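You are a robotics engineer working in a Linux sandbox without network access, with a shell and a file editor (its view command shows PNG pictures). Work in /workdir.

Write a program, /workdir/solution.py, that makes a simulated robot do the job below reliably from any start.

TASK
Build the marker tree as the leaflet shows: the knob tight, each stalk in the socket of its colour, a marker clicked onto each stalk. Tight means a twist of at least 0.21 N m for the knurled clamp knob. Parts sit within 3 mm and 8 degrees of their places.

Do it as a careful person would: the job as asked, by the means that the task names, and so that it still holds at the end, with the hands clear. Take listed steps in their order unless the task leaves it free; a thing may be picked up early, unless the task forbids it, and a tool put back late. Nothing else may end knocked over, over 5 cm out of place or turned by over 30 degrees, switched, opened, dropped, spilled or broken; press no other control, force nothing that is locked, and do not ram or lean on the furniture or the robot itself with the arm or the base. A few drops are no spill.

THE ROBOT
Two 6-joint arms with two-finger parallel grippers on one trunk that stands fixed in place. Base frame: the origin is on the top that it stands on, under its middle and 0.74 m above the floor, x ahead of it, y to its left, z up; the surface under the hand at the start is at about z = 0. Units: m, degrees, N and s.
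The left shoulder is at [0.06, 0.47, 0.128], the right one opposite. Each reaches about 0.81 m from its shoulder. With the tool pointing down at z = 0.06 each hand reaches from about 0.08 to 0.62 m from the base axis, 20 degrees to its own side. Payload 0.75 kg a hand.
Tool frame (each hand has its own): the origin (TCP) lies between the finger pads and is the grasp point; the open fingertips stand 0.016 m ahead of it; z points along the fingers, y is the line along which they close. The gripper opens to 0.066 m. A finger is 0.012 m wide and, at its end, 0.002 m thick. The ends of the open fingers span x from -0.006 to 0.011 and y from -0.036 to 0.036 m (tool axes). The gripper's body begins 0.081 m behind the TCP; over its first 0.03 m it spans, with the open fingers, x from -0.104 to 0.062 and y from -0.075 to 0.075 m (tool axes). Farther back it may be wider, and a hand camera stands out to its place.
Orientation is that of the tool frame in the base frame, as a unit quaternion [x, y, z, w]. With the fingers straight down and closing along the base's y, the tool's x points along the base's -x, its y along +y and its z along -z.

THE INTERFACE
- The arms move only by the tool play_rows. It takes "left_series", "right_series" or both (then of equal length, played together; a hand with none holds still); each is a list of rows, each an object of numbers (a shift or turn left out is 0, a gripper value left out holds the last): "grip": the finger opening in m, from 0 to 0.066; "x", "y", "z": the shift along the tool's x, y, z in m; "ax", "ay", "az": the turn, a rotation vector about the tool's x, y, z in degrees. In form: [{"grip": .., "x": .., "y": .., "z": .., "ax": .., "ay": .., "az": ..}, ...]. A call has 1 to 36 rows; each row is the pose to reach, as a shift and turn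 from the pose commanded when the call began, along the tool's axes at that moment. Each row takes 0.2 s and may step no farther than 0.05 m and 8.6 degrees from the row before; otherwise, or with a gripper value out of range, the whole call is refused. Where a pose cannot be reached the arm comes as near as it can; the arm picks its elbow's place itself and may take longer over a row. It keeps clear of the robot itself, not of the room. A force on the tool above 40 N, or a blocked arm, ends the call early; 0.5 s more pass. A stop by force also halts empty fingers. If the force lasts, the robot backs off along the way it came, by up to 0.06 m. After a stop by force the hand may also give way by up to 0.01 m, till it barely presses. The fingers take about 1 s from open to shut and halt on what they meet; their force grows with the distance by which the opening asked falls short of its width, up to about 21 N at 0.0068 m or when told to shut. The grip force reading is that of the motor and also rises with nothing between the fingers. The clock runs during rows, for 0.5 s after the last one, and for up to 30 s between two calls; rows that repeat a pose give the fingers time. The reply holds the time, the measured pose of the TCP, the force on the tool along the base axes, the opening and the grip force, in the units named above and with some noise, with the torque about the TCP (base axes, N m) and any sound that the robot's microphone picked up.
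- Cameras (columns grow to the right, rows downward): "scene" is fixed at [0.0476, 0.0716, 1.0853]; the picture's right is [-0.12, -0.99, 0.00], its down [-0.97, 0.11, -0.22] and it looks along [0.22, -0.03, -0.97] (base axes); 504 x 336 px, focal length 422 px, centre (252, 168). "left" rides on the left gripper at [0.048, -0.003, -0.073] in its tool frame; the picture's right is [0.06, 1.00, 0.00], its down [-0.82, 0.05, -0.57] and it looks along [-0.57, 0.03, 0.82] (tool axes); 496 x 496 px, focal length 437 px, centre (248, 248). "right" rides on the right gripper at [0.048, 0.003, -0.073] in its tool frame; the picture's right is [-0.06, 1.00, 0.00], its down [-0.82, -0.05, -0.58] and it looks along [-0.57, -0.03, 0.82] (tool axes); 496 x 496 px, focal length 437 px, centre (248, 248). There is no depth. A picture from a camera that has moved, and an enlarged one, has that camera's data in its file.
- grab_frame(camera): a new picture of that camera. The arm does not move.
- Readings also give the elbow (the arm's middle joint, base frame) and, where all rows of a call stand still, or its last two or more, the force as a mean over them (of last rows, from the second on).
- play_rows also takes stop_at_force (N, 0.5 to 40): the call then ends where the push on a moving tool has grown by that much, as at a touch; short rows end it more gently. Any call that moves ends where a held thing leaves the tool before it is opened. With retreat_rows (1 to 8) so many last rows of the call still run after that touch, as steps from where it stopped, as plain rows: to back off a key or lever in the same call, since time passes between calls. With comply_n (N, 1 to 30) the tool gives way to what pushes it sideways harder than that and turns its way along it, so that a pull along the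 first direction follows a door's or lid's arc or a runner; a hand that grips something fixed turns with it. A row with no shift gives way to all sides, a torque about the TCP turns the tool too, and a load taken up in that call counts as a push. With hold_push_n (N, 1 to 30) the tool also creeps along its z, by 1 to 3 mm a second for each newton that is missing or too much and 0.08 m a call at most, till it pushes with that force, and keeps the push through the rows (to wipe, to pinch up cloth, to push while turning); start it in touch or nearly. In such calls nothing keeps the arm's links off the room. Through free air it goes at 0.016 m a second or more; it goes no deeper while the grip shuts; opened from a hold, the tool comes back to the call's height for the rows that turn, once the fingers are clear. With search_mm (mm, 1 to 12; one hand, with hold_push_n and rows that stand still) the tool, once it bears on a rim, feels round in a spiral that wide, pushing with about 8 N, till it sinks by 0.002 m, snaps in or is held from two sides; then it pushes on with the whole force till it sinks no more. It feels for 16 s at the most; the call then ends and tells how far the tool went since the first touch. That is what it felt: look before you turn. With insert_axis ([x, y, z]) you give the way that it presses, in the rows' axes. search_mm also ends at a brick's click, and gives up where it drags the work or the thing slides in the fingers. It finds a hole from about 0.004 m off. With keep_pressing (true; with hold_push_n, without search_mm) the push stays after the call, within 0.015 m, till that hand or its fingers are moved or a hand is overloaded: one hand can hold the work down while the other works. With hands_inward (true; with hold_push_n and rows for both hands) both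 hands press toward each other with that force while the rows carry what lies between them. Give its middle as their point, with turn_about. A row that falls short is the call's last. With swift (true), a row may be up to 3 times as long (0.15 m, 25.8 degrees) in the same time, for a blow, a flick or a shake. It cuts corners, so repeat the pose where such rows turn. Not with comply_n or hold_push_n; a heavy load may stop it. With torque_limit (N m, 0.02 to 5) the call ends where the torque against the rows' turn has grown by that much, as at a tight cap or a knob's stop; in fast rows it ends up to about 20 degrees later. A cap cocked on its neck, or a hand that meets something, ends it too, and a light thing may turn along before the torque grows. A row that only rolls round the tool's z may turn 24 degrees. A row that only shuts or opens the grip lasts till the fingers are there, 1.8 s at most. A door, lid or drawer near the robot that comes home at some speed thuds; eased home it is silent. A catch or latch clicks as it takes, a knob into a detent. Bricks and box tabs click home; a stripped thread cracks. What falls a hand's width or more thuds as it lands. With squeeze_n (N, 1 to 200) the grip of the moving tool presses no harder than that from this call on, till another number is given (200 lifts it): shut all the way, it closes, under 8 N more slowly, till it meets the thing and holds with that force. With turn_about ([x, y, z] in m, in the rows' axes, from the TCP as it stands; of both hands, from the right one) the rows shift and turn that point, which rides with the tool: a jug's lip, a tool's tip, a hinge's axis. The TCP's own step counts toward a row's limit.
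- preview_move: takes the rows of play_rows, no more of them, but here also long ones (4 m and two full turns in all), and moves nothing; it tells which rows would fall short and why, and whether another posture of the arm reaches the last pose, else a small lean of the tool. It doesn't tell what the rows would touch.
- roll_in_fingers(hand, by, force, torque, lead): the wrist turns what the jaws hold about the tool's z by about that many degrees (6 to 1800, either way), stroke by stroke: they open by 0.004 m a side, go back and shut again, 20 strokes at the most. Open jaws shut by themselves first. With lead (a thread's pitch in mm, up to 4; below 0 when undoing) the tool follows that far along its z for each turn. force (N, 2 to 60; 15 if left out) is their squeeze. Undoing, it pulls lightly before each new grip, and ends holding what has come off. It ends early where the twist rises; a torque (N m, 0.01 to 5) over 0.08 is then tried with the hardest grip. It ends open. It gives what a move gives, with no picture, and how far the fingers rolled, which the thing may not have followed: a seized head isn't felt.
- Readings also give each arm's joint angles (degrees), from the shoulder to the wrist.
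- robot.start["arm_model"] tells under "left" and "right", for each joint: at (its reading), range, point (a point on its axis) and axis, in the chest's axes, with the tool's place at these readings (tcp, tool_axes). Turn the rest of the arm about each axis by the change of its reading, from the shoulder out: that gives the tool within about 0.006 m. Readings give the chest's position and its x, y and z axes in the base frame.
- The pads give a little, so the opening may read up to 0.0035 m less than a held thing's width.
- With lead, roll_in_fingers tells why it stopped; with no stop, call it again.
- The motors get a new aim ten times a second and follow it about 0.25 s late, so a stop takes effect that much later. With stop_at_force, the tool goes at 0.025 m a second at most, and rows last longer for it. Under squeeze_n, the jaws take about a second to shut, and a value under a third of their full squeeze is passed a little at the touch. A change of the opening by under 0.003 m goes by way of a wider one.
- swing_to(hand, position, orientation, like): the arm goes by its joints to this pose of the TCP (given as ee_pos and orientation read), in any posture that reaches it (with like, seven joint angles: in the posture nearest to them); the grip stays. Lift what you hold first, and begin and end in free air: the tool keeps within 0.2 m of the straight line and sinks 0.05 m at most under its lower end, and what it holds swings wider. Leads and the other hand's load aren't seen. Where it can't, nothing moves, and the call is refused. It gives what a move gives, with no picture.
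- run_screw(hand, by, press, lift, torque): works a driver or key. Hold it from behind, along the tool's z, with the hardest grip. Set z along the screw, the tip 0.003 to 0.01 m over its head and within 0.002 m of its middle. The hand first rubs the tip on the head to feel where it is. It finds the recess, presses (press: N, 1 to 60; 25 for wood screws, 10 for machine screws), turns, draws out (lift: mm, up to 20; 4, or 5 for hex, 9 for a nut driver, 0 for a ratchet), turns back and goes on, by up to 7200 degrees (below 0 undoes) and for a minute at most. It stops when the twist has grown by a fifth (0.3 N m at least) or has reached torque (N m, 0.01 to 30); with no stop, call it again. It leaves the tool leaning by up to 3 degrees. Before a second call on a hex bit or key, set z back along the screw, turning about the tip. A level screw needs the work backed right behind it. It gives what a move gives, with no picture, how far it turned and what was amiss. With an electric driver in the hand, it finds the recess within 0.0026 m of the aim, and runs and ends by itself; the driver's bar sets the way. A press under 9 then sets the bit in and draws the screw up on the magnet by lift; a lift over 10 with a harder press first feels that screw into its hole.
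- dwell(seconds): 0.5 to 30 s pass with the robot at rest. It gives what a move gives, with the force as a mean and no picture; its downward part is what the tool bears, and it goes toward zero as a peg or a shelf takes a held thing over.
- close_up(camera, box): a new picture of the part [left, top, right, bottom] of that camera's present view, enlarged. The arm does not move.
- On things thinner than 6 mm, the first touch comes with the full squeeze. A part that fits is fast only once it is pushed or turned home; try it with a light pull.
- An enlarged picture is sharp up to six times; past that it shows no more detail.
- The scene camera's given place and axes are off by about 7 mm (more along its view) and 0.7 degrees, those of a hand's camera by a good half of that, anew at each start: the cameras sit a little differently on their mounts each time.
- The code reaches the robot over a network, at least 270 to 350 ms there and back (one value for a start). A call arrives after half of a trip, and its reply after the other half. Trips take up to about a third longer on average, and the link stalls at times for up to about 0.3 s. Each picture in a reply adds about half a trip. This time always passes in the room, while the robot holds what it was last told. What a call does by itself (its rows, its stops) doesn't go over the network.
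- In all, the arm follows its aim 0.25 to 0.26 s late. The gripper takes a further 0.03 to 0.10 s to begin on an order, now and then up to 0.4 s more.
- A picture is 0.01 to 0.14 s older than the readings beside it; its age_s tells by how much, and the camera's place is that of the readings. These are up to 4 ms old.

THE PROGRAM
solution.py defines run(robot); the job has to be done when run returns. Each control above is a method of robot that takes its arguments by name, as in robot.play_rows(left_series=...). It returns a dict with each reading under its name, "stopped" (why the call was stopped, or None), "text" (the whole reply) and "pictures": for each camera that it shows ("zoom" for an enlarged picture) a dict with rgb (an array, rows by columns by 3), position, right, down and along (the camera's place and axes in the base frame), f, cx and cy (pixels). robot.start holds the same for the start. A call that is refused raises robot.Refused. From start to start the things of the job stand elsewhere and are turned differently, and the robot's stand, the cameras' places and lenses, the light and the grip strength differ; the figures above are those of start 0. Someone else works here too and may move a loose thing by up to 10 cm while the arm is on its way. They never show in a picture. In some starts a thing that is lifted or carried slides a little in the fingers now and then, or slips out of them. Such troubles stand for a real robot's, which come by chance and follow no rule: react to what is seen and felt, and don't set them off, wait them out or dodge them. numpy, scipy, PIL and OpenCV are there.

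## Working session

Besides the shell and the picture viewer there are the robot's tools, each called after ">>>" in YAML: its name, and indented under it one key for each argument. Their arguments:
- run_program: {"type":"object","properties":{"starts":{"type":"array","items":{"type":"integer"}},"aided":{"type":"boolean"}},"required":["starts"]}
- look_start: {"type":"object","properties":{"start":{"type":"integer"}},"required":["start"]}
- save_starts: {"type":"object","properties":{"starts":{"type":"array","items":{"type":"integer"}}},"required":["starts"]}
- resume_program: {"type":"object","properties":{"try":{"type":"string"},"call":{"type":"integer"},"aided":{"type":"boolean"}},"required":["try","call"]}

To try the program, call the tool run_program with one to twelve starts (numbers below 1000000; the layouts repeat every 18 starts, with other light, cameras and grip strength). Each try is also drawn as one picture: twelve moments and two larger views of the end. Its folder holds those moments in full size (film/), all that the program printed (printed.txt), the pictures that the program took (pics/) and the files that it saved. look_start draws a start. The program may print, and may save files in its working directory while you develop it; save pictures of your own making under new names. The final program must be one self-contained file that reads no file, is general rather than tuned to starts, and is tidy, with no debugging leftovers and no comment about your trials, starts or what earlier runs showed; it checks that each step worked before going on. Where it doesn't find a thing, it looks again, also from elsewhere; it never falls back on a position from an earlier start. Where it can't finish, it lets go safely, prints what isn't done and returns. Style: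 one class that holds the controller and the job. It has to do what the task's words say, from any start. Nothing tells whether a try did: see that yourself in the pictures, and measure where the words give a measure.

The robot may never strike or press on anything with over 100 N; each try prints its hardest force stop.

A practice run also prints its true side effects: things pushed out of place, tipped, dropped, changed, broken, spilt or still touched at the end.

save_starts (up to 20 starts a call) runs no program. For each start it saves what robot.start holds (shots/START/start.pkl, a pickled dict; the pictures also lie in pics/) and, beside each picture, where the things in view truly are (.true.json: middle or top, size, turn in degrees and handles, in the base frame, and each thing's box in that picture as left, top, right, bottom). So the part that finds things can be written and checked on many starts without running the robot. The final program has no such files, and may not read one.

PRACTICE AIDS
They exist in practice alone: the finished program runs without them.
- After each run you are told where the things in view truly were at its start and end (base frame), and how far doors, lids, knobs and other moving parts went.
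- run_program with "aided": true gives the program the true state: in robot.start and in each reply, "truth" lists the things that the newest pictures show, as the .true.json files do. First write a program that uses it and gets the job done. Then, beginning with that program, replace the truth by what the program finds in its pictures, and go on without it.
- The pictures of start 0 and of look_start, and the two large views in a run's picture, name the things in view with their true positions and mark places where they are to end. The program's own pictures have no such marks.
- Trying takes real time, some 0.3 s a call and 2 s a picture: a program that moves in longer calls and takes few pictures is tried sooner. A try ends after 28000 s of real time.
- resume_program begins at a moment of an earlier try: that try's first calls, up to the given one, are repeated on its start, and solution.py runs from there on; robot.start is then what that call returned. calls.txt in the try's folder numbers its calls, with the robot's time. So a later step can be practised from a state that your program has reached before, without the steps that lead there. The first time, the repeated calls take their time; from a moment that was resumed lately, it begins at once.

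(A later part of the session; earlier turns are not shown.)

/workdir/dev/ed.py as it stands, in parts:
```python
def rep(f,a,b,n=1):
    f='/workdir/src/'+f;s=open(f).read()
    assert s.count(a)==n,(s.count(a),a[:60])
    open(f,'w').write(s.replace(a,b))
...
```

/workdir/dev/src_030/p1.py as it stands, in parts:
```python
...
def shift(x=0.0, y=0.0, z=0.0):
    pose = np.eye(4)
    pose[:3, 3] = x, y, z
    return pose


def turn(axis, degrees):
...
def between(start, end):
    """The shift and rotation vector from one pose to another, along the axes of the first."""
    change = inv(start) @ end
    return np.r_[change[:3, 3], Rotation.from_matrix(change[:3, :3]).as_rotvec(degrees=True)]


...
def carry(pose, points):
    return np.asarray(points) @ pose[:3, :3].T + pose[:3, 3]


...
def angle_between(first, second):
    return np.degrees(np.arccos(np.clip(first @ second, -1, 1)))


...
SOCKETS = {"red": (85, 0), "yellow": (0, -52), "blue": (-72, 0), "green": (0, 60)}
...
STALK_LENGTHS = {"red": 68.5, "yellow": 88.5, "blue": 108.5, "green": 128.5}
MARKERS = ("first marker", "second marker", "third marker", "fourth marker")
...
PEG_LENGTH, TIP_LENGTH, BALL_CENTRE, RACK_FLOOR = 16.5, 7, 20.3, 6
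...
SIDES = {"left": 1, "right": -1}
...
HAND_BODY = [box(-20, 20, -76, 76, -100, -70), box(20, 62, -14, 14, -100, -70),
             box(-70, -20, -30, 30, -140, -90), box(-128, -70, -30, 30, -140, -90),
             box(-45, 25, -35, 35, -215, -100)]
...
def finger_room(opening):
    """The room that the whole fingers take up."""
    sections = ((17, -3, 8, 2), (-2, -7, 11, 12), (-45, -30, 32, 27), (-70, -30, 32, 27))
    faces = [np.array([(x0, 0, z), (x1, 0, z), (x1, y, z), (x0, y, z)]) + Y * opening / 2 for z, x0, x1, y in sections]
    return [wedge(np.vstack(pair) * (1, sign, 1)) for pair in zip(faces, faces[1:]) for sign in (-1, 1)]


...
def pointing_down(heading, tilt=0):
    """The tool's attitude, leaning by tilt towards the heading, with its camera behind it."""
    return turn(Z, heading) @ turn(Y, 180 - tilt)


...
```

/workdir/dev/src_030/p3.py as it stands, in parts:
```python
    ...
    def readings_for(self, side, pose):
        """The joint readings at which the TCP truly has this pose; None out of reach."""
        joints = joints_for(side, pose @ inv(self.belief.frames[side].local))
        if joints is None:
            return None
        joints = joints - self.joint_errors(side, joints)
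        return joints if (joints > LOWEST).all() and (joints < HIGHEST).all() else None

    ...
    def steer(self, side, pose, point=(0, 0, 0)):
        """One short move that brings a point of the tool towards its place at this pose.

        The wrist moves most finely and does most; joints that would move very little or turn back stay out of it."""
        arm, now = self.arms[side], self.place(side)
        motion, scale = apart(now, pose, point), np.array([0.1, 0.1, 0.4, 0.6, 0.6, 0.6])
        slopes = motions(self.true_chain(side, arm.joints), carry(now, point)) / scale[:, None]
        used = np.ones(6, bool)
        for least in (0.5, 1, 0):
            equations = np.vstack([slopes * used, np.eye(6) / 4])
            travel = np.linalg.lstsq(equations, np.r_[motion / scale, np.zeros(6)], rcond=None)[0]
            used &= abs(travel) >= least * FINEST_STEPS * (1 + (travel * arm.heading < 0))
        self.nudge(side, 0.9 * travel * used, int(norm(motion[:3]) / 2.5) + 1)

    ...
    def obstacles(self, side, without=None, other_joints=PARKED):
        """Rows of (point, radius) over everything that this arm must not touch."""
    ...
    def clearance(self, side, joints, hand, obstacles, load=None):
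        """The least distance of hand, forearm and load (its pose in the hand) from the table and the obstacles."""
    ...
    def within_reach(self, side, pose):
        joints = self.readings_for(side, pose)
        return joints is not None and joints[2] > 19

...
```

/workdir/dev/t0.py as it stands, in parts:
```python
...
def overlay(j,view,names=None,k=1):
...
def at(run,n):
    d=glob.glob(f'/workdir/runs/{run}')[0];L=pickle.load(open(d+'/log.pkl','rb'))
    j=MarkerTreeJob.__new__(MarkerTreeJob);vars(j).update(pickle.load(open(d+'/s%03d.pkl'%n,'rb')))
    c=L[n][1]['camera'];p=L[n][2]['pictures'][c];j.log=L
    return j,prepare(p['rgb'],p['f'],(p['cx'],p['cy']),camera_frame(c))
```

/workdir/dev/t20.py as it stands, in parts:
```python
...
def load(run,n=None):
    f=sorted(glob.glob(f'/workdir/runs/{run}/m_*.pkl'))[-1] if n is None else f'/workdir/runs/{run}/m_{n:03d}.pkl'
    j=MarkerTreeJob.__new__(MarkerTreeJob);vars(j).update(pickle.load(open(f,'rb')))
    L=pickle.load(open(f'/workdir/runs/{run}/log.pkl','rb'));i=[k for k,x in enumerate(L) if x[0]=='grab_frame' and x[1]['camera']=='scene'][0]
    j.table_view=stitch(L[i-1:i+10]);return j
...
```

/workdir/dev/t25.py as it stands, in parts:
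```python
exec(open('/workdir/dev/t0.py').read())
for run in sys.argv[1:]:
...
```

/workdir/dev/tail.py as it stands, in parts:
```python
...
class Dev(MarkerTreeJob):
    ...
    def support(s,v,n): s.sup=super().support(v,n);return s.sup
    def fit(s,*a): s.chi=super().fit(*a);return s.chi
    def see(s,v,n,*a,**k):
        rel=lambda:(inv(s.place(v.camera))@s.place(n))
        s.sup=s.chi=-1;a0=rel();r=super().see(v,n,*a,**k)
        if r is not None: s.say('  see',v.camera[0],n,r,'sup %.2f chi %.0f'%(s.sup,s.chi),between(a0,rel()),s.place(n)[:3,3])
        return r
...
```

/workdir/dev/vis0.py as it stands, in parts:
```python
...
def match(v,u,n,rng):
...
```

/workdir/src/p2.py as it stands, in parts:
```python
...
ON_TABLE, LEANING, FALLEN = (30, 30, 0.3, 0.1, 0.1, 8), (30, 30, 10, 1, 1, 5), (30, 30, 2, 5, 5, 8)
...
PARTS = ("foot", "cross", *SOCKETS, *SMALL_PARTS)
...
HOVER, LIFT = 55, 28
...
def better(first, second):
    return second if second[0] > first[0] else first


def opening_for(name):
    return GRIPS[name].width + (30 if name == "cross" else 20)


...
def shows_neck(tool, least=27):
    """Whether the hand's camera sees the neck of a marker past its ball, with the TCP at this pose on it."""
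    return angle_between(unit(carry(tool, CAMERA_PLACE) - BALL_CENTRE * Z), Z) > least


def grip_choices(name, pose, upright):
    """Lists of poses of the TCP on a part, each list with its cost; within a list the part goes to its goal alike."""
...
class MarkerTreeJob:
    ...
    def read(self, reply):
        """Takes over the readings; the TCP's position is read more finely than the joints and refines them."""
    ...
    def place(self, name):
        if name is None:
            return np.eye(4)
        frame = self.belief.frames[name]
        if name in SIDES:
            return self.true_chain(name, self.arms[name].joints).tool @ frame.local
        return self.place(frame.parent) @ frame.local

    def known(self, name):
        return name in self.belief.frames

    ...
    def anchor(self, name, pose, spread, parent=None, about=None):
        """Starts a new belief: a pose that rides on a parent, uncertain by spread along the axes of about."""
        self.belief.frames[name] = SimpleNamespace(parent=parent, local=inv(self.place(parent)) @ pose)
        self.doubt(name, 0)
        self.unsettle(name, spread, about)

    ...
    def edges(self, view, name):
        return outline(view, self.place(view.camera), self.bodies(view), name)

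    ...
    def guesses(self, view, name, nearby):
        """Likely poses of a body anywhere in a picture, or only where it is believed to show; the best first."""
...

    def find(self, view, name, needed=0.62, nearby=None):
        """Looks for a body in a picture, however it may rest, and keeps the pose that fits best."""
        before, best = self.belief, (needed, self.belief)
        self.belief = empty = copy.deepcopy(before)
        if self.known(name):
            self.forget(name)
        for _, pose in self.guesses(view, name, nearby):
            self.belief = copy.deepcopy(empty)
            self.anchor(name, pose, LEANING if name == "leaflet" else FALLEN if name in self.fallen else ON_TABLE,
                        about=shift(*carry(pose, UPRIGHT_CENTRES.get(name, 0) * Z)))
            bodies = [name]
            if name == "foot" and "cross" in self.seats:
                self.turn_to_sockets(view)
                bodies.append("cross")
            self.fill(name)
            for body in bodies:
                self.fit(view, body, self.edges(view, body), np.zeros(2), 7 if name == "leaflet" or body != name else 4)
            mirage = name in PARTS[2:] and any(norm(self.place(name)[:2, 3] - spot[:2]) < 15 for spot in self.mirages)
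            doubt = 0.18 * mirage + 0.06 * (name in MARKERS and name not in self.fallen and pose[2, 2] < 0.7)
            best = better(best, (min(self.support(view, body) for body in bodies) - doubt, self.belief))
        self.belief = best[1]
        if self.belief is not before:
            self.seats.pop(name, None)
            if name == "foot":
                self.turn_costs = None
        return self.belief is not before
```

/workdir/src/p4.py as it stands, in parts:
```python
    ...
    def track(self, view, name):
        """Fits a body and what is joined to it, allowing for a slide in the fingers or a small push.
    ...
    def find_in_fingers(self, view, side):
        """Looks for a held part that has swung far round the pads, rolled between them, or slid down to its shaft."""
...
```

View /workdir/v/m.png

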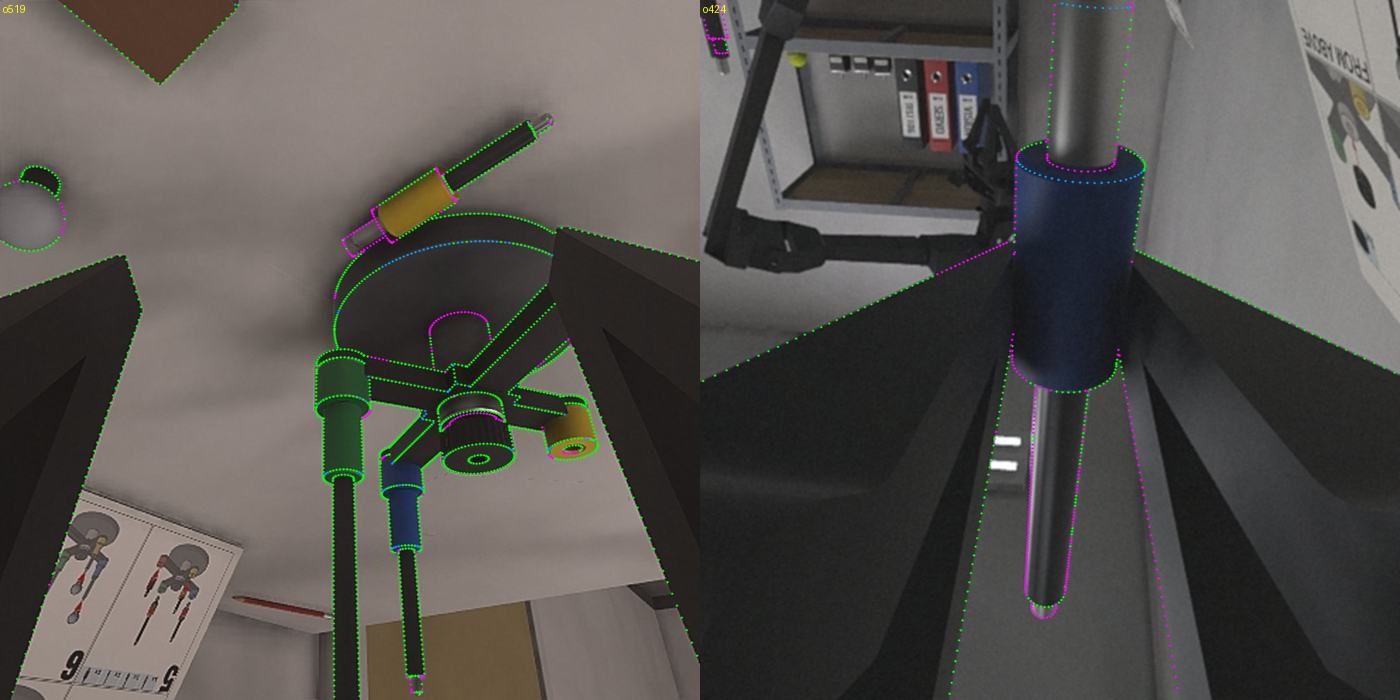

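```bash
cd /workdir && export OMP_NUM_THREADS=1 OPENBLAS_NUM_THREADS=1 PYTHONPATH=$PYTHONPATH:/workdir/dev; cat > dev/t26.py <<'E'
exec(open('/workdir/dev/t0.py').read())
import re
for f in sorted(sum((glob.glob(f'/workdir/runs/{p}/dev.txt') for p in sys.argv[1:]),[])):
    run=f.split('/')[3];c=Counter()
    for l in open(f):
        m=re.match(r'\[(\d+) .*see [lr] (.*?) (True|False)',l)
        if m: c[int(m[1]),m[2]]+=1
    for (n,name),k in c.items():
        if k>=5:
            j,v=at(run,n);side=v.camera.split()[0]
            if j.arms[side].held!=name: continue
            p0=j.belief.frames[name].local;sh=j.track(v,name);p1=j.belief.frames[name].local;j.find_in_fingers(v,side);p2=j.belief.frames[name].local
            d=between(p1,p2)
            print(run[4:],n,name[:6],'open %.0f'%j.arms[side].opening,'share',sh and round(sh,2),'N',j.edges(v,name).bounding.sum(),'->' if norm(d)>0 else '==',*(('%.2f'%j.support(v,name),d[:5]) if norm(d)>0 else ()),flush=True)
E
(python3 dev/t26.py '031_start21[2-7]' '032_start26' > v/a.txt & python3 dev/t26.py '031_start21[89]' '031_start22*' 032_start27 > v/b.txt; wait); cat v/a.txt v/b.txt | grep -c "=="; cat v/a.txt v/b.txt | grep "==" | awk '{print $3}' | sort | uniq -c | tr '\n' ' '; cat v/a.txt v/b.txt | grep -- "->"
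```

```text
0
start212 106 washer open 26 share 0.64 N 174 -> 0.72 [ 0.6  0.5 -0.6  7.5 -5.7]
start213 78 washer open 27 share 0.56 N 197 -> 0.56 [-0. -0.  0. -0.  0.]
start213 80 washer open 27 share 0.64 N 197 -> 0.64 [-0. -0. -0. -0.  0.]
start214 85 washer open 26 share 0.64 N 185 -> 0.64 [0. 0. 0. 0. 0.]
start215 77 washer open 26 share 0.55 N 176 -> 0.72 [  0.6  -0.4  -0.5  -5.2 -10.2]
start216 79 washer open 26 share 0.62 N 170 -> 0.62 [-0. -0.  0.  0.  0.]
start217 77 washer open 27 share 0.61 N 184 -> 0.61 [ 0.  0.  0.  0. -0.]
start217 109 washer open 27 share 0.62 N 196 -> 0.62 [-0.  0.  0. -0.  0.]
start26 76 washer open 26 share 0.52 N 178 -> 0.60 [ 2.7 -3.1 -4.1  9.2  8.8]
start26 83 washer open 26 share 0.62 N 161 -> 0.72 [ -0.4   0.8   1.  -15.4 -15.2]
start26 238 red open 14 share 0.57 N 333 -> 0.57 [ 0. -0.  0. -0. -0.]
start26 240 red open 14 share 0.56 N 332 -> 0.56 [ 0.  0.  0. -0.  0.]
start26 243 red open 14 share 0.57 N 339 -> 0.64 [-2.1  0.4 -0.1  0.7  2.1]
start218 80 washer open 27 share 0.59 N 185 -> 0.59 [ 0. -0.  0. -0. -0.]
start219 78 washer open 26 share 0.57 N 179 -> 0.57 [-0.  0.  0. -0.  0.]
start220 76 washer open 27 share 0.54 N 168 -> 0.54 [ 0.  0.  0. -0. -0.]
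start220 78 washer open 27 share 0.64 N 163 -> 0.74 [ 0.4 -0.2 -0.1 -5.8 -6. ]
start221 117 washer open 27 share 0.63 N 180 -> 0.63 [ 0.  0.  0. -0.  0.]
start221 119 washer open 27 share 0.58 N 186 -> 0.67 [ 0.1 -1.2 -1.2 -3.3 -0.3]
start221 129 washer open 27 share 0.65 N 184 -> 0.65 [ 0.  0.  0. -0.  0.]
start221 131 washer open 27 share 0.63 N 184 -> 0.63 [0. 0. 0. 0. 0.]
start222 75 washer open 26 share 0.51 N 170 -> 0.60 [ 0.4 -5.6 -6.  11.5  0.2]
start222 77 washer open 26 share 0.59 N 175 -> 0.59 [0. 0. 0. 0. 0.]
start222 79 washer open 26 share 0.54 N 146 -> 0.73 [-0.4  5.1  4.  -7.9 -0.4]
start222 381 first  open 23 share 0.03 N 89 -> 0.99 [ 14.3  -1.9   5.7  -2.9 -47.9]
start223 120 washer open 26 share 0.51 N 172 -> 0.71 [  0.2  -1.2  -1.4 -12.1   0.6]
start27 117 washer open 27 share 0.55 N 205 -> 0.55 [ 0.  0. -0.  0. -0.]
start27 326 yellow open 14 share 0.65 N 328 -> 0.65 [ 0.  0.  0.  0. -0.]
start27 424 blue open 14 share 0.62 N 301 -> 0.62 [0. 0. 0. 0. 0.]
start27 433 blue open 14 share 0.61 N 301 -> 0.61 [0. 0. 0. 0. 0.]
start27 436 blue open 14 share 0.6 N 300 -> 0.60 [ 0.  0.  0. -0. -0.]
start27 441 blue open 14 share 0.62 N 300 -> 0.62 [ 0.  0.  0. -0. -0.]
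start27 445 blue open 14 share 0.63 N 300 -> 0.63 [ 0.  0.  0. -0.  0.]
start27 448 blue open 14 share 0.63 N 300 -> 0.63 [ 0.  0.  0.  0. -0.]
```

```bash
cd /workdir && export OMP_NUM_THREADS=1 OPENBLAS_NUM_THREADS=1 PYTHONPATH=$PYTHONPATH:/workdir/dev; grep -n -B1 -A1 "self.find_in_fingers" dev/src_027/p4.py; python3 - <<'E'
exec(open('/workdir/dev/t0.py').read())
ims=[]
for run,n in (('031_start222',75),('031_start215',77),('031_start223',120),('032_start26',76),('031_start213',78),('031_start220',76)):
    j,v=at(run,n);j.track(v,'washer');im=overlay(j,v,['washer'],3);c=(j.edges(v,'washer').pixels.mean(0)*3).astype(int)
    y=max(c[1]-240,0);ims.append(im[y:y+480,c[0]-260:c[0]+260])
cv2.imwrite('v/m.png',np.vstack([np.hstack(ims[:3]),np.hstack(ims[3:])])[...,::-1])
E
```

```text
200-        if held and (self.track(view, held) or 0) < 0.65:
201:            self.find_in_fingers(view, side)
202-        if name:
```

View /workdir/v/m.png

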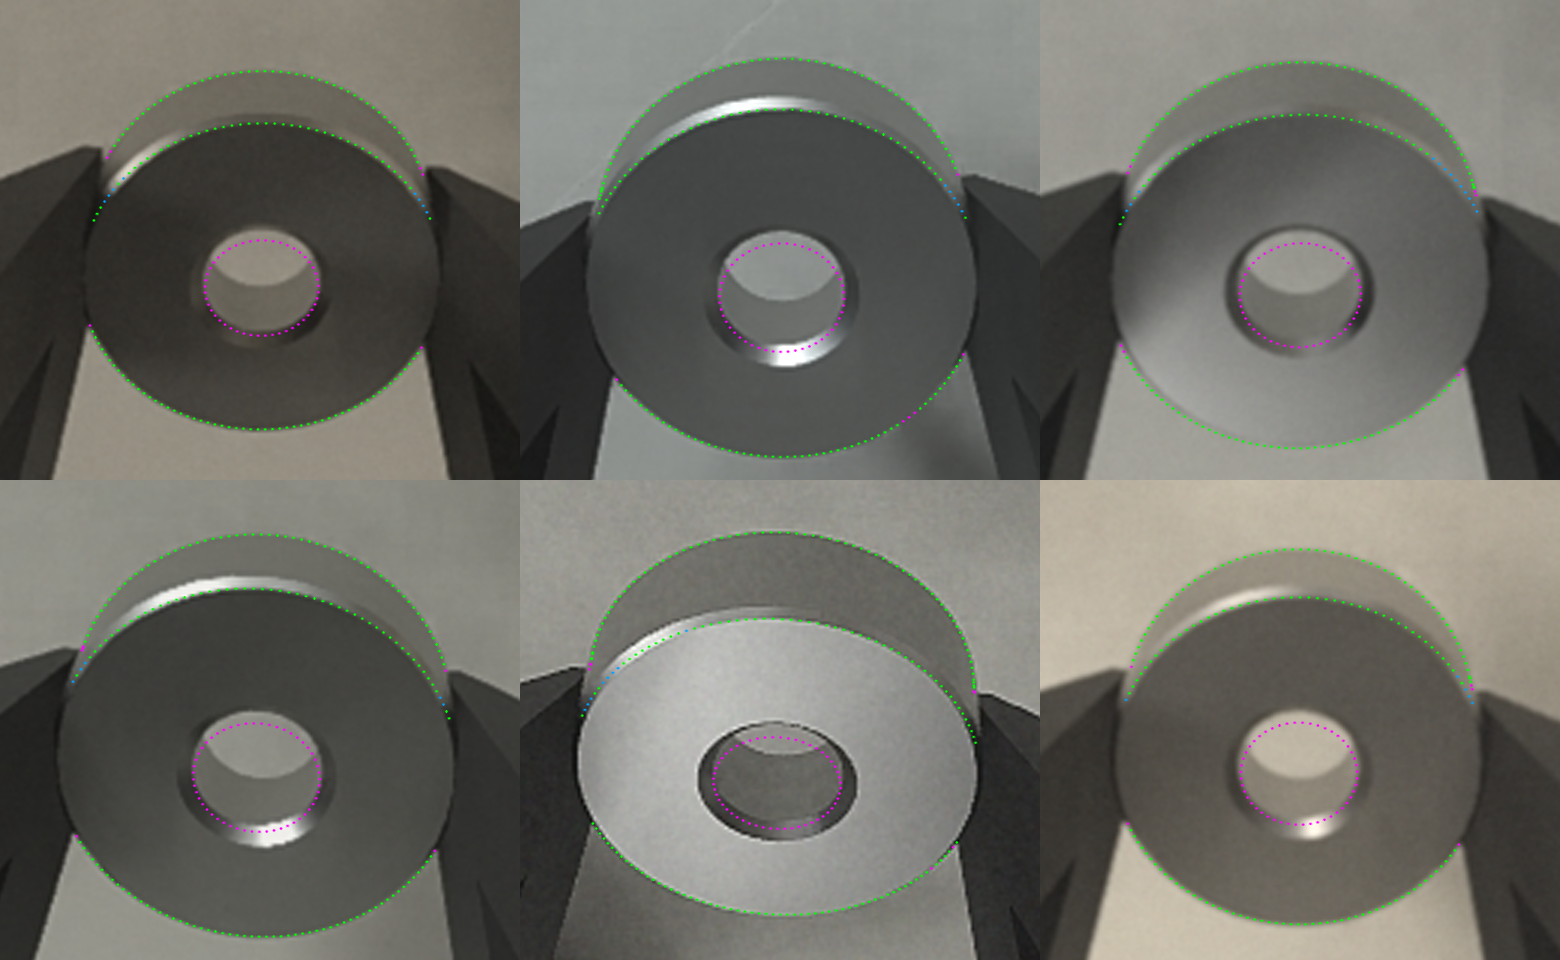

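```bash
cd /workdir && export OMP_NUM_THREADS=1 OPENBLAS_NUM_THREADS=1 PYTHONPATH=$PYTHONPATH:/workdir/dev; python3 - <<'E'
from ed import rep,between
rep('p4.py','''(self.track(view, held) or 0) < 0.65:''','''(self.track(view, held) or 0) < (0.65 if held in MARKERS else 0.48):''')
rep('p3.py','''0.9 * travel * used, int(norm(motion[:3]) / 2.5) + 1)''','''0.9 * travel * used, int(max(norm(motion[:3]), norm(motion[3:])) / 2.5) + 1)''')
E
python3 - <<'E'
exec(open('/workdir/dev/t0.py').read())
for n in (235,):
    j,v=at('032_start39',n)
    print(j.fallen,j.known('yellow'))
    empty=j.belief
    for sc,pose in j.guesses(v,'yellow',None):
        j.belief=copy.deepcopy(empty);j.anchor('yellow',pose,FALLEN,about=shift(*carry(pose,32*Z)));j.fit(v,'yellow',j.edges(v,'yellow'),np.zeros(2),4)
        p=j.place('yellow');print('%.2f'%sc,'tilt0 %.0f'%angle_between(pose[:3,2],Z),'->%.0f'%angle_between(p[:3,2],Z),carry(p,44*Z),'sup %.2f'%j.support(v,'yellow'))
        j.belief=empty
E
```

```text
{'yellow'} False
0.46 tilt0 90 ->96 [166.4 -90.5   5.3] sup 0.66
0.44 tilt0 104 ->103 [166.4 -93.8   9.5] sup 0.71
0.21 tilt0 90 ->90 [214.2 158.1   7.5] sup 0.01
0.18 tilt0 90 ->89 [216.9 169.1   7.7] sup 0.00
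```

```bash
cd /workdir && export OMP_NUM_THREADS=1 OPENBLAS_NUM_THREADS=1 PYTHONPATH=$PYTHONPATH:/workdir/dev; python3 - <<'E'
from ed import rep,between
rep('p2.py','''            mirage = name in PARTS[2:] and any(norm(self.place(name)[:2, 3] - spot[:2]) < 15 for spot in self.mirages)
            doubt = 0.18 * mirage + 0.06 * (name in MARKERS and name not in self.fallen and pose[2, 2] < 0.7)
            best = better(best, (min(self.support(view, body) for body in bodies) - doubt, self.belief))
''','''            score = min(self.support(view, body) for body in bodies) - self.handicap(name, pose)
            best = better(best, (score, self.belief))
''')
rep('p2.py','''    def find(self, view, name, needed=0.62, nearby=None):
''','''    def handicap(self, name, guess):
        """How much better than usual a body has to fit where a mirage was, or if it rests in an unlikely way."""
        mirage = name in PARTS[2:] and any(norm(self.place(name)[:2, 3] - spot[:2]) < 15 for spot in self.mirages)
        toppled = name in MARKERS and name not in self.fallen and guess[2, 2] < 0.7
        propped = name in SOCKETS and 0.1 < abs(guess[2, 2]) < 0.7
        return 0.18 * mirage + 0.06 * toppled + 0.08 * propped

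    def find(self, view, name, needed=0.62, nearby=None):
''')
E
dev/build.sh jdrop2
```

```text
(no output)
```

>>> run_program:
  starts: [31,34,35,40,42,47]
  aided: true

```text
start 31: the program ran to its end; ended at 1133 s after 491 calls; force stops 0; side effects: none; picture: runs/033_start31/film.png
truly, at the start (base frame, m): marker foot middle [0.199, 0.024, 0.038], turned 9.0 degrees; marker cross middle [0.248, 0.407, 0.011], turned -105.0 degrees; thick washer middle [0.329, 0.25, 0.005], turned 51.0 degrees; marker stalk middle [0.185, -0.12, 0.07], turned -91.0 degrees; marker stalk middle [0.184, -0.276, 0.06], turned -91.0 degrees; marker stalk middle [0.185, -0.172, 0.05], turned -91.0 degrees; knurled clamp knob middle [0.309, 0.027, 0.008], turned 166.0 degrees; reflecting marker middle [0.302, -0.159, 0.016], turned -165.0 degrees; reflecting marker middle [0.4, -0.174, 0.016], turned 39.0 degrees; reflecting marker middle [0.22, -0.377, 0.016], turned -174.0 degrees; reflecting marker middle [0.353, -0.173, 0.016], turned -92.0 degrees; pencil middle [0.595, 0.525, 0.004], turned -78.0 degrees; marker rack middle [0.152, -0.198, 0.01], turned -91.0 degrees; tape measure middle [0.575, -0.425, 0.033], turned -70.0 degrees; leaflet middle [0.541, 0.022, 0.133], turned -92.0 degrees
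truly, at the end (base frame, m): marker foot middle [0.199, 0.026, 0.038], turned 6.0 degrees; marker cross middle [0.193, 0.021, 0.061], turned -173.0 degrees; thick washer middle [0.199, 0.026, 0.064], turned 11.0 degrees; marker stalk middle [0.115, 0.015, 0.089], turned -24.0 degrees; marker stalk middle [0.207, -0.034, 0.119], turned -56.0 degrees; marker stalk middle [0.271, 0.035, 0.109], turned -113.0 degrees; marker stalk middle [0.192, 0.077, 0.099], turned -143.0 degrees; knurled clamp knob middle [0.199, 0.026, 0.077], turned 32.0 degrees; reflecting marker middle [0.207, -0.034, 0.193], turned 59.0 degrees; reflecting marker middle [0.115, 0.015, 0.133], turned 137.0 degrees; reflecting marker middle [0.271, 0.035, 0.173], turned 164.0 degrees; reflecting marker middle [0.192, 0.077, 0.153], turned -9.0 degrees; front plate middle [0.285, -0.91, 0.019], turned -90.0 degrees; plate rest middle [0.285, -0.91, 0.007], turned -90.0 degrees; tape measure middle [0.575, -0.425, 0.033], turned -70.0 degrees
The knob holds a twist of 0.35 N m.
Trouble with the red stalk in its socket: forced drop.
Trouble with the yellow stalk in its socket: the yellow stalk did not go home.
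Trouble with the green stalk in its socket: forced drop.
Trouble with a marker on the blue stalk: forced drop.
Trouble with a marker on the green stalk: the green stalk is not where it was.
The marker tree is built.

start 34: the program ran to its end; ended at 1064 s after 510 calls; force stops 0; side effects: none; picture: runs/033_start34/film.png
truly, at the start (base frame, m): marker foot middle [0.304, 0.08, 0.038], turned 75.0 degrees; marker cross middle [0.203, 0.304, 0.011], turned 93.0 degrees; thick washer middle [0.387, -0.138, 0.005], turned -32.0 degrees; marker stalk middle [0.212, -0.196, 0.04], turned -90.0 degrees; marker stalk middle [0.212, -0.092, 0.07], turned -90.0 degrees; marker stalk middle [0.212, -0.248, 0.06], turned -90.0 degrees; marker stalk middle [0.212, -0.144, 0.05], turned -90.0 degrees; knurled clamp knob middle [0.289, -0.064, 0.008], turned 55.0 degrees; reflecting marker middle [0.142, 0.04, 0.016], turned 179.0 degrees; reflecting marker middle [0.375, -0.189, 0.016], turned 33.0 degrees; reflecting marker middle [0.072, 0.067, 0.016], turned 55.0 degrees; reflecting marker middle [0.143, -0.145, 0.022], turned -48.0 degrees; leaflet middle [0.53, 0.183, 0.133], turned -87.0 degrees; marker rack middle [0.18, -0.17, 0.01], turned -90.0 degrees; tape measure middle [0.575, -0.425, 0.033], turned -70.0 degrees
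truly, at the end (base frame, m): marker foot middle [0.302, 0.082, 0.038], turned 74.0 degrees; marker cross middle [0.304, 0.075, 0.061], turned -105.0 degrees; marker stalk middle [0.281, 0.001, 0.089], turned -90.0 degrees; marker stalk middle [0.473, -0.059, 0.007], turned -80.0 degrees; marker stalk middle [0.321, 0.153, 0.109], turned 165.0 degrees; marker stalk middle [0.252, 0.096, 0.099], turned -164.0 degrees; knurled clamp knob middle [0.302, 0.082, 0.077], turned 50.0 degrees; reflecting marker middle [0.142, 0.04, 0.016], turned 179.0 degrees; reflecting marker middle [0.375, -0.189, 0.016], turned 33.0 degrees; reflecting marker middle [0.072, 0.067, 0.016], turned 55.0 degrees; reflecting marker middle [0.142, -0.145, 0.022], turned -48.0 degrees; front plate middle [0.285, -0.91, 0.019], turned -90.0 degrees; plate rest middle [0.285, -0.91, 0.007], turned -90.0 degrees; tape measure middle [0.575, -0.425, 0.033], turned -70.0 degrees; masking tape middle [0.585, -0.68, 0.013], turned -90.0 degrees; pencil middle [0.595, 0.525, 0.004], turned -78.0 degrees
The knob holds a twist of 0.33 N m.
Trouble with the yellow stalk in its socket: the yellow stalk did not go home.
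Trouble with the blue stalk in its socket: a pose is out of reach.
Trouble with the green stalk in its socket: forced drop.
Trouble with the green stalk in its socket: no hand can bring the green stalk to its seat.
Trouble with the green stalk in its socket: no hand can bring the green stalk to its seat.
Trouble with the green stalk in its socket: no hand can bring the green stalk to its seat.
Trouble with the green stalk in its socket: no hand can bring the green stalk to its seat.
Trouble with the green stalk in its socket: no hand can bring the green stalk to its seat.
Trouble with the green stalk in its socket: no hand can bring the green stalk to its seat.
Trouble with the green stalk in its socket: no hand can bring the green stalk to its seat.
Trouble with the green stalk in its socket: no hand can bring the green stalk to its seat.
Trouble with the green stalk in its socket: no hand can bring the green stalk to its seat.
Trouble with the green stalk in its socket: no hand can bring the green stalk to its seat.
Trouble with the green stalk in its socket: no hand can bring the green stalk to its seat.
Trouble with the green stalk in its socket: no hand can bring the green stalk to its seat.
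Trouble with the green stalk in its socket: no hand can bring the green stalk to its seat.
Not done: the green stalk in its socket; a marker on the red stalk; a marker on the yellow stalk; a marker on the blue stalk; a marker on the green stalk.

start 35: the program ran to its end; ended at 1179 s after 525 calls; force stops 0; side effects: none; picture: runs/033_start35/film.png
truly, at the start (base frame, m): marker foot middle [0.316, -0.074, 0.038], turned 11.0 degrees; marker cross middle [0.122, 0.164, 0.011], turned 36.0 degrees; thick washer middle [0.455, -0.139, 0.005], turned -28.0 degrees; marker stalk middle [0.328, -0.308, 0.04], turned -91.0 degrees; marker stalk middle [0.331, -0.204, 0.07], turned -91.0 degrees; marker stalk middle [0.327, -0.36, 0.06], turned -91.0 degrees; marker stalk middle [0.329, -0.256, 0.05], turned -91.0 degrees; knurled clamp knob middle [0.443, 0.006, 0.008], turned -148.0 degrees; reflecting marker middle [0.457, -0.256, 0.016], turned 142.0 degrees; reflecting marker middle [0.404, -0.356, 0.016], turned 69.0 degrees; reflecting marker middle [0.194, -0.198, 0.016], turned -115.0 degrees; reflecting marker middle [0.129, -0.004, 0.016], turned 54.0 degrees; marker rack middle [0.296, -0.281, 0.01], turned -91.0 degrees; pencil middle [0.645, 0.425, 0.004], turned -78.0 degrees; tape measure middle [0.625, -0.525, 0.033], turned -70.0 degrees
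truly, at the end (base frame, m): marker foot middle [0.315, -0.076, 0.038], turned 11.0 degrees; marker cross middle [0.309, -0.081, 0.061], turned -170.0 degrees; thick washer middle [0.315, -0.076, 0.064], turned -51.0 degrees; marker stalk middle [0.231, -0.091, 0.089], turned -80.0 degrees; marker stalk middle [0.326, -0.135, 0.119], turned -170.0 degrees; marker stalk middle [0.386, -0.063, 0.109], turned -63.0 degrees; marker stalk middle [0.305, -0.025, 0.099], turned 27.0 degrees; knurled clamp knob middle [0.315, -0.076, 0.077], turned 70.0 degrees; reflecting marker middle [0.231, -0.091, 0.133], turned -148.0 degrees; reflecting marker middle [0.386, -0.063, 0.173], turned 35.0 degrees; reflecting marker middle [0.326, -0.135, 0.193], turned -74.0 degrees; reflecting marker middle [0.305, -0.025, 0.153], turned -25.0 degrees; marker rack middle [0.297, -0.281, 0.01], turned -91.0 degrees
The knob holds a twist of 0.38 N m.
Trouble with the yellow stalk in its socket: forced drop.
Trouble with the blue stalk in its socket: forced drop.
Trouble with the green stalk in its socket: the green stalk did not go home.
Trouble with a marker on the green stalk: forced drop.
The marker tree is built.

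start 40: the program ran to its end; ended at 2597 s after 1012 calls; force stops 0; side effects: none; picture: runs/033_start40/film.png
truly, at the start (base frame, m): marker foot middle [0.159, 0.019, 0.038], turned -98.0 degrees; marker cross middle [0.332, 0.385, 0.011], turned -41.0 degrees; thick washer middle [0.316, 0.042, 0.005], turned -128.0 degrees; marker stalk middle [0.272, -0.236, 0.04], turned -89.0 degrees; marker stalk middle [0.27, -0.132, 0.07], turned -89.0 degrees; marker stalk middle [0.274, -0.288, 0.06], turned -89.0 degrees; marker stalk middle [0.271, -0.184, 0.05], turned -89.0 degrees; knurled clamp knob middle [0.269, -0.048, 0.008], turned -35.0 degrees; reflecting marker middle [0.326, 0.144, 0.016], turned 38.0 degrees; reflecting marker middle [0.39, 0.093, 0.016], turned -8.0 degrees; reflecting marker middle [0.351, -0.084, 0.016], turned 124.0 degrees; reflecting marker middle [0.109, -0.135, 0.016], turned -119.0 degrees; leaflet middle [0.553, 0.015, 0.133], turned -90.0 degrees; marker rack middle [0.239, -0.21, 0.01], turned -89.0 degrees; tape measure middle [0.575, -0.425, 0.033], turned -70.0 degrees
truly, at the end (base frame, m): marker foot middle [0.158, 0.016, 0.038], turned -98.0 degrees; marker cross middle [0.161, 0.009, 0.061], turned -96.0 degrees; thick washer middle [0.158, 0.016, 0.064], turned -170.0 degrees; marker stalk middle [0.148, -0.069, 0.089], turned -63.0 degrees; marker stalk middle [0.217, 0.009, 0.119], turned 133.0 degrees; marker stalk middle [0.165, 0.087, 0.109], turned -17.0 degrees; marker stalk middle [0.106, 0.021, 0.099], turned 53.0 degrees; knurled clamp knob middle [0.158, 0.016, 0.077], turned -50.0 degrees; reflecting marker middle [0.106, 0.021, 0.153], turned 32.0 degrees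; reflecting marker middle [0.148, -0.069, 0.133], turned 0.0 degrees; reflecting marker middle [0.442, -0.164, 0.011], turned -136.0 degrees; reflecting marker middle [0.165, 0.087, 0.173], turned -36.0 degrees; front plate middle [0.285, -0.91, 0.019], turned -90.0 degrees; plate rest middle [0.285, -0.91, 0.007], turned -90.0 degrees; tape measure middle [0.575, -0.425, 0.033], turned -70.0 degrees; pencil middle [0.595, 0.525, 0.004], turned -78.0 degrees
The knob holds a twist of 0.36 N m.
Trouble with the blue stalk in its socket: forced drop.
Trouble with the blue stalk in its socket: the cross is not where it was.
Trouble with the green stalk in its socket: forced drop.
Trouble with the green stalk in its socket: the green stalk did not go home.
Trouble with the green stalk in its socket: the green stalk did not go home.
Trouble with the green stalk in its socket: the green stalk did not go home.
Trouble with the green stalk in its socket: the green stalk has to be taken anew.
Trouble with the green stalk in its socket: the green stalk did not go home.
Trouble with the green stalk in its socket: the green stalk did not go home.
Trouble with the green stalk in its socket: the green stalk did not go home.
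Trouble with the green stalk in its socket: the green stalk is not where it was.
Trouble with the green stalk in its socket: the green stalk is nowhere to be seen.
Trouble with the green stalk in its socket: the green stalk did not go home.
Trouble with a marker on the red stalk: forced drop.
Trouble with a marker on the green stalk: no hand can bring the fourth marker to its seat.
Trouble with a marker on the green stalk: no hand can bring the fourth marker to its seat.
Trouble with a marker on the green stalk: no hand can bring the fourth marker to its seat.
Trouble with a marker on the green stalk: no hand can bring the fourth marker to its seat.
Trouble with a marker on the green stalk: no hand can bring the fourth marker to its seat.
Trouble with a marker on the green stalk: no hand can bring the fourth marker to its seat.
Trouble with a marker on the green stalk: no hand can bring the fourth marker to its seat.
Trouble with a marker on the green stalk: no hand can bring the fourth marker to its seat.
Trouble with a marker on the green stalk: no hand can bring the fourth marker to its seat.
Trouble with a marker on the green stalk: no hand can bring the fourth marker to its seat.
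Trouble with a marker on the green stalk: no hand can bring the fourth marker to its seat.
Trouble with a marker on the green stalk: no hand can bring the fourth marker to its seat.
Trouble with a marker on the green stalk: no hand can bring the fourth marker to its seat.
Trouble with a marker on the green stalk: no hand can bring the fourth marker to its seat.
Not done: a marker on the green stalk.

start 42: the program ran to its end; ended at 1176 s after 531 calls; force stops 0; side effects: none; picture: runs/033_start42/film.png
truly, at the start (base frame, m): marker foot middle [0.187, 0.028, 0.038], turned 69.0 degrees; marker cross middle [0.249, 0.265, 0.011], turned -83.0 degrees; thick washer middle [0.445, 0.108, 0.005], turned -162.0 degrees; marker stalk middle [0.241, -0.221, 0.04], turned -82.0 degrees; marker stalk middle [0.227, -0.118, 0.07], turned -82.0 degrees; marker stalk middle [0.248, -0.273, 0.06], turned -82.0 degrees; marker stalk middle [0.234, -0.17, 0.05], turned -82.0 degrees; knurled clamp knob middle [0.317, -0.034, 0.008], turned 10.0 degrees; reflecting marker middle [0.294, -0.344, 0.016], turned -127.0 degrees; reflecting marker middle [0.482, -0.127, 0.016], turned 83.0 degrees; reflecting marker middle [0.375, -0.024, 0.016], turned -95.0 degrees; reflecting marker middle [0.369, -0.122, 0.016], turned -72.0 degrees; leaflet middle [0.611, 0.158, 0.133], turned -92.0 degrees; marker rack middle [0.205, -0.2, 0.01], turned -82.0 degrees; tape measure middle [0.625, -0.425, 0.033], turned -70.0 degrees
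truly, at the end (base frame, m): marker foot middle [0.187, 0.027, 0.038], turned 69.0 degrees; marker cross middle [0.179, 0.026, 0.061], turned 159.0 degrees; thick washer middle [0.187, 0.028, 0.064], turned 178.0 degrees; marker stalk middle [0.107, 0.058, 0.089], turned -34.0 degrees; marker stalk middle [0.165, -0.028, 0.119], turned -83.0 degrees; marker stalk middle [0.254, 0.002, 0.109], turned 49.0 degrees; marker stalk middle [0.205, 0.076, 0.099], turned -112.0 degrees; knurled clamp knob middle [0.187, 0.027, 0.077], turned 14.0 degrees; reflecting marker middle [0.254, 0.002, 0.173], turned -150.0 degrees; reflecting marker middle [0.205, 0.076, 0.153], turned 152.0 degrees; reflecting marker middle [0.107, 0.058, 0.133], turned -86.0 degrees; reflecting marker middle [0.165, -0.028, 0.193], turned -32.0 degrees; front plate middle [0.335, -0.91, 0.019], turned -90.0 degrees; plate rest middle [0.335, -0.91, 0.007], turned -90.0 degrees
Trouble with the washer on the stud: the washer did not go home.
The knob holds a twist of 0.33 N m.
Trouble with the red stalk in its socket: forced drop.
Trouble with the blue stalk in its socket: forced drop.
Trouble with the blue stalk in its socket: the blue stalk rests otherwise than it seemed.
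Trouble with a marker on the blue stalk: the first marker is not where it was.
Trouble with a marker on the green stalk: the first marker rests otherwise than it seemed.
Trouble with a marker on the green stalk: forced drop.
The marker tree is built.

start 47: the program ran to its end; ended at 2095 s after 805 calls; force stops 0; side effects: none; picture: runs/033_start47/film.png
truly, at the start (base frame, m): marker foot middle [0.239, 0.049, 0.038], turned 85.0 degrees; marker cross middle [0.22, 0.334, 0.011], turned -19.0 degrees; thick washer middle [0.243, 0.145, 0.005], turned 13.0 degrees; marker stalk middle [0.261, -0.231, 0.04], turned -80.0 degrees; marker stalk middle [0.243, -0.129, 0.07], turned -80.0 degrees; marker stalk middle [0.27, -0.282, 0.06], turned -80.0 degrees; marker stalk middle [0.252, -0.18, 0.05], turned -80.0 degrees; knurled clamp knob middle [0.434, 0.108, 0.008], turned 139.0 degrees; reflecting marker middle [0.374, 0.06, 0.016], turned 33.0 degrees; reflecting marker middle [0.286, 0.206, 0.016], turned -139.0 degrees; reflecting marker middle [0.47, -0.145, 0.016], turned 172.0 degrees; reflecting marker middle [0.357, -0.115, 0.016], turned 91.0 degrees; marker rack middle [0.224, -0.211, 0.01], turned -80.0 degrees; leaflet middle [0.587, 0.143, 0.133], turned -96.0 degrees
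truly, at the end (base frame, m): marker foot middle [0.239, 0.05, 0.038], turned 84.0 degrees; marker cross middle [0.242, 0.043, 0.061], turned -95.0 degrees; marker stalk middle [0.231, -0.035, 0.089], turned 36.0 degrees; marker stalk middle [0.298, 0.044, 0.119], turned -79.0 degrees; marker stalk middle [0.245, 0.121, 0.109], turned -7.0 degrees; marker stalk middle [0.187, 0.054, 0.099], turned 14.0 degrees; knurled clamp knob middle [0.239, 0.05, 0.077], turned 96.0 degrees; reflecting marker middle [0.421, 0.099, 0.016], turned 92.0 degrees; reflecting marker middle [0.187, 0.054, 0.153], turned 126.0 degrees; reflecting marker middle [0.231, -0.035, 0.133], turned -118.0 degrees; reflecting marker middle [0.327, 0.012, 0.011], turned 67.0 degrees; front plate middle [0.335, -0.91, 0.019], turned -90.0 degrees; plate rest middle [0.335, -0.91, 0.007], turned -90.0 degrees
The knob holds a twist of 0.33 N m.
Trouble with the red stalk in its socket: forced drop.
Trouble with the red stalk in its socket: the red stalk rests otherwise than it seemed.
Trouble with the yellow stalk in its socket: forced drop.
Trouble with the yellow stalk in its socket: no hand can bring the yellow stalk to its seat.
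Trouble with the red stalk in its socket: the red stalk rests otherwise than it seemed.
Trouble with the red stalk in its socket: the red stalk is not where it was.
Trouble with the yellow stalk in its socket: the yellow stalk did not go home.
Trouble with the yellow stalk in its socket: the yellow stalk did not go home.
Trouble with the yellow stalk in its socket: the yellow stalk did not go home.
Trouble with the yellow stalk in its socket: the yellow stalk has to be taken anew.
Trouble with the red stalk in its socket: the red stalk is not where it was.
Trouble with a marker on the yellow stalk: the first marker is not where it was.
Trouble with a marker on the yellow stalk: forced drop.
Trouble with a marker on the blue stalk: no hand can bring the first marker to its seat.
Trouble with a marker on the blue stalk: no hand can bring the first marker to its seat.
Trouble with a marker on the blue stalk: no hand can bring the first marker to its seat.
Trouble with a marker on the blue stalk: no hand can bring the first marker to its seat.
Trouble with a marker on the blue stalk: no hand can bring the first marker to its seat.
Trouble with a marker on the blue stalk: no hand can bring the first marker to its seat.
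Trouble with a marker on the blue stalk: no hand can bring the first marker to its seat.
Trouble with a marker on the blue stalk: no hand can bring the first marker to its seat.
Trouble with a marker on the blue stalk: no hand can bring the first marker to its seat.
Trouble with a marker on the blue stalk: no hand can bring the first marker to its seat.
Trouble with a marker on the blue stalk: no hand can bring the first marker to its seat.
Trouble with a marker on the blue stalk: no hand can bring the first marker to its seat.
Trouble with a marker on the blue stalk: no hand can bring the first marker to its seat.
Trouble with a marker on the blue stalk: no hand can bring the first marker to its seat.
Not done: a marker on the blue stalk; a marker on the green stalk.
```

```bash
cd /workdir && export OMP_NUM_THREADS=1 OPENBLAS_NUM_THREADS=1 PYTHONPATH=$PYTHONPATH:/workdir/dev; sed -n '/^def pointing_down/,/^def /p' src/p1.py | head -8; cat > dev/t27.py <<'E'
exec(open('/workdir/dev/t20.py').read())
def why(j,side,pose,hand,ob):
    q=j.readings_for(side,pose)
    if q is None or q[2]<24: return 'reach'
    if q[4]<16 or max(abs(q[3::2]))>160: return 'wrist'
    c=j.clearance(side,q,hand,ob)
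    if c<3.5: return 'touch' if c<0.5 else 'tight'
    if not j.within_reach(side,pose@shift(z=-45)) or not j.within_reach(side,shift(z=LIFT)@pose): return 'approach'
    return 'ok'
for run,nm in (('033_start34','green'),('033_start40','fourth marker'),('033_start47','first marker'),('032_start39','yellow')):
    j=load(run);here=j.place(nm);print('==',run,nm,here[:3,3],np.round(here[:3,2],2).tolist(),'leaflet',j.place('leaflet')[:3,3],'foot',j.place('foot')[:3,3])
    hand=HAND_BODY+finger_room(opening_for(nm))
    for side in SIDES:
        ob=j.obstacles(side)
        print(side,'planned',Counter(why(j,side,here@g,hand,ob) for c,gs in grip_choices(nm,here,False) for g in gs))
        ok=[];cnt=Counter()
        if nm in MARKERS:
            c=carry(here,BALL_CENTRE*Z)
            for h,t,l in itertools.product(range(0,360,15),(-40,-20,0,20,40,55),(-20,0,20)):
                tool=shift(*c)@pointing_down(h,t)@turn(X,l)@shift(-2.5,0,-7);w=why(j,side,tool,hand,ob);cnt[w]+=1
                if w=='ok': ok.append((h,t,l,round((inv(here)@tool)[2,1],1),round((inv(here)@tool)[2,2],1),int(shows_neck(inv(here)@tool))))
        else:
            level=np.degrees(np.arctan2(here[2,1],here[2,0]))
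            for hh,t,b,l in itertools.product((22,36,55,75,100),(35,45,55,70,90,110,125,135),(1,-1),(-25,-12,0,12,25)):
              for sp in (0,180):
                if hh>STALK_LENGTHS[nm]-10: continue
                tool=here@shift(z=hh)@turn(Z,level+sp+l)@pointing_down(0,b*t)@shift(-2.5,0,-8)
                if tool[2,2]>-0.3: continue
                w=why(j,side,tool,hand,ob);cnt[w]+=1
                if w=='ok': ok.append((hh,b*t,l))
        print('  free',cnt,[tuple(map(float,o)) for o in ok[::max(1,len(ok)//10)]])
E
python3 dev/t27.py
```

```text
def pointing_down(heading, tilt=0):
    """The tool's attitude, leaning by tilt towards the heading, with its camera behind it."""
    return turn(Z, heading) @ turn(Y, 180 - tilt)


# ------------------------------------------------------------------------------------- pictures

def prepare(rgb, focal, centre, camera):
== 033_start34 green [419.6 -63.5   4.3] [0.98, 0.17, -0.02] leaflet [436.5 183.    6.9] foot [305.5  85.6   1.1]
left planned Counter({'reach': 30})
  free Counter({'reach': 344, 'touch': 56}) []
right planned Counter({'reach': 24, 'touch': 4, 'tight': 2})
  free Counter({'reach': 224, 'touch': 142, 'wrist': 26, 'ok': 6, 'tight': 2}) [(22.0, -90.0, 0.0), (22.0, -110.0, 0.0), (22.0, 125.0, 0.0), (22.0, -125.0, 0.0), (22.0, 135.0, 0.0), (36.0, 135.0, 0.0)]
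== 033_start40 fourth marker [ 442.2 -152.1    6.1] [-0.17, -0.93, 0.32] leaflet [457.4  11.    5.2] foot [153.3  13.1   1.1]
left planned Counter({'reach': 35})
  free Counter({'reach': 422, 'touch': 6, 'wrist': 3, 'tight': 1}) []
right planned Counter({'touch': 17, 'reach': 14, 'wrist': 4})
  free Counter({'touch': 324, 'reach': 71, 'wrist': 27, 'tight': 10}) []
== 033_start47 first marker [344.2   7.1   6.1] [-0.91, 0.3, 0.29] leaflet [491.9 154.8   5.5] foot [240.3  50.    0.9]
left planned Counter({'reach': 17, 'touch': 16, 'wrist': 2})
  free Counter({'touch': 265, 'reach': 131, 'wrist': 27, 'tight': 7, 'ok': 1, 'approach': 1}) [(180.0, 55.0, -20.0, -0.5, 0.4, 1.0)]
right planned Counter({'touch': 19, 'reach': 15, 'approach': 1})
  free Counter({'touch': 209, 'reach': 173, 'tight': 22, 'wrist': 21, 'ok': 6, 'approach': 1}) [(120.0, 55.0, -20.0, 0.5, 0.6, 1.0), (135.0, 55.0, 0.0, 0.4, 0.5, 1.0), (150.0, 55.0, 0.0, 0.2, 0.6, 1.0), (150.0, 55.0, 20.0, 0.4, 0.5, 1.0), (165.0, 55.0, 20.0, 0.2, 0.6, 1.0), (315.0, -40.0, 0.0, -0.4, 0.3, 1.0)]
== 032_start39 yellow [206.6 -96.7  18.7] [-0.97, 0.04, -0.22] leaflet [528.9 -10.3   7.3] foot [194.2 -17.9   0.8]
left planned Counter({'reach': 15, 'touch': 15})
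  free Counter({'touch': 185, 'reach': 135}) []
right planned Counter({'reach': 15, 'touch': 15})
  free Counter({'touch': 292, 'wrist': 18, 'reach': 10}) []
```

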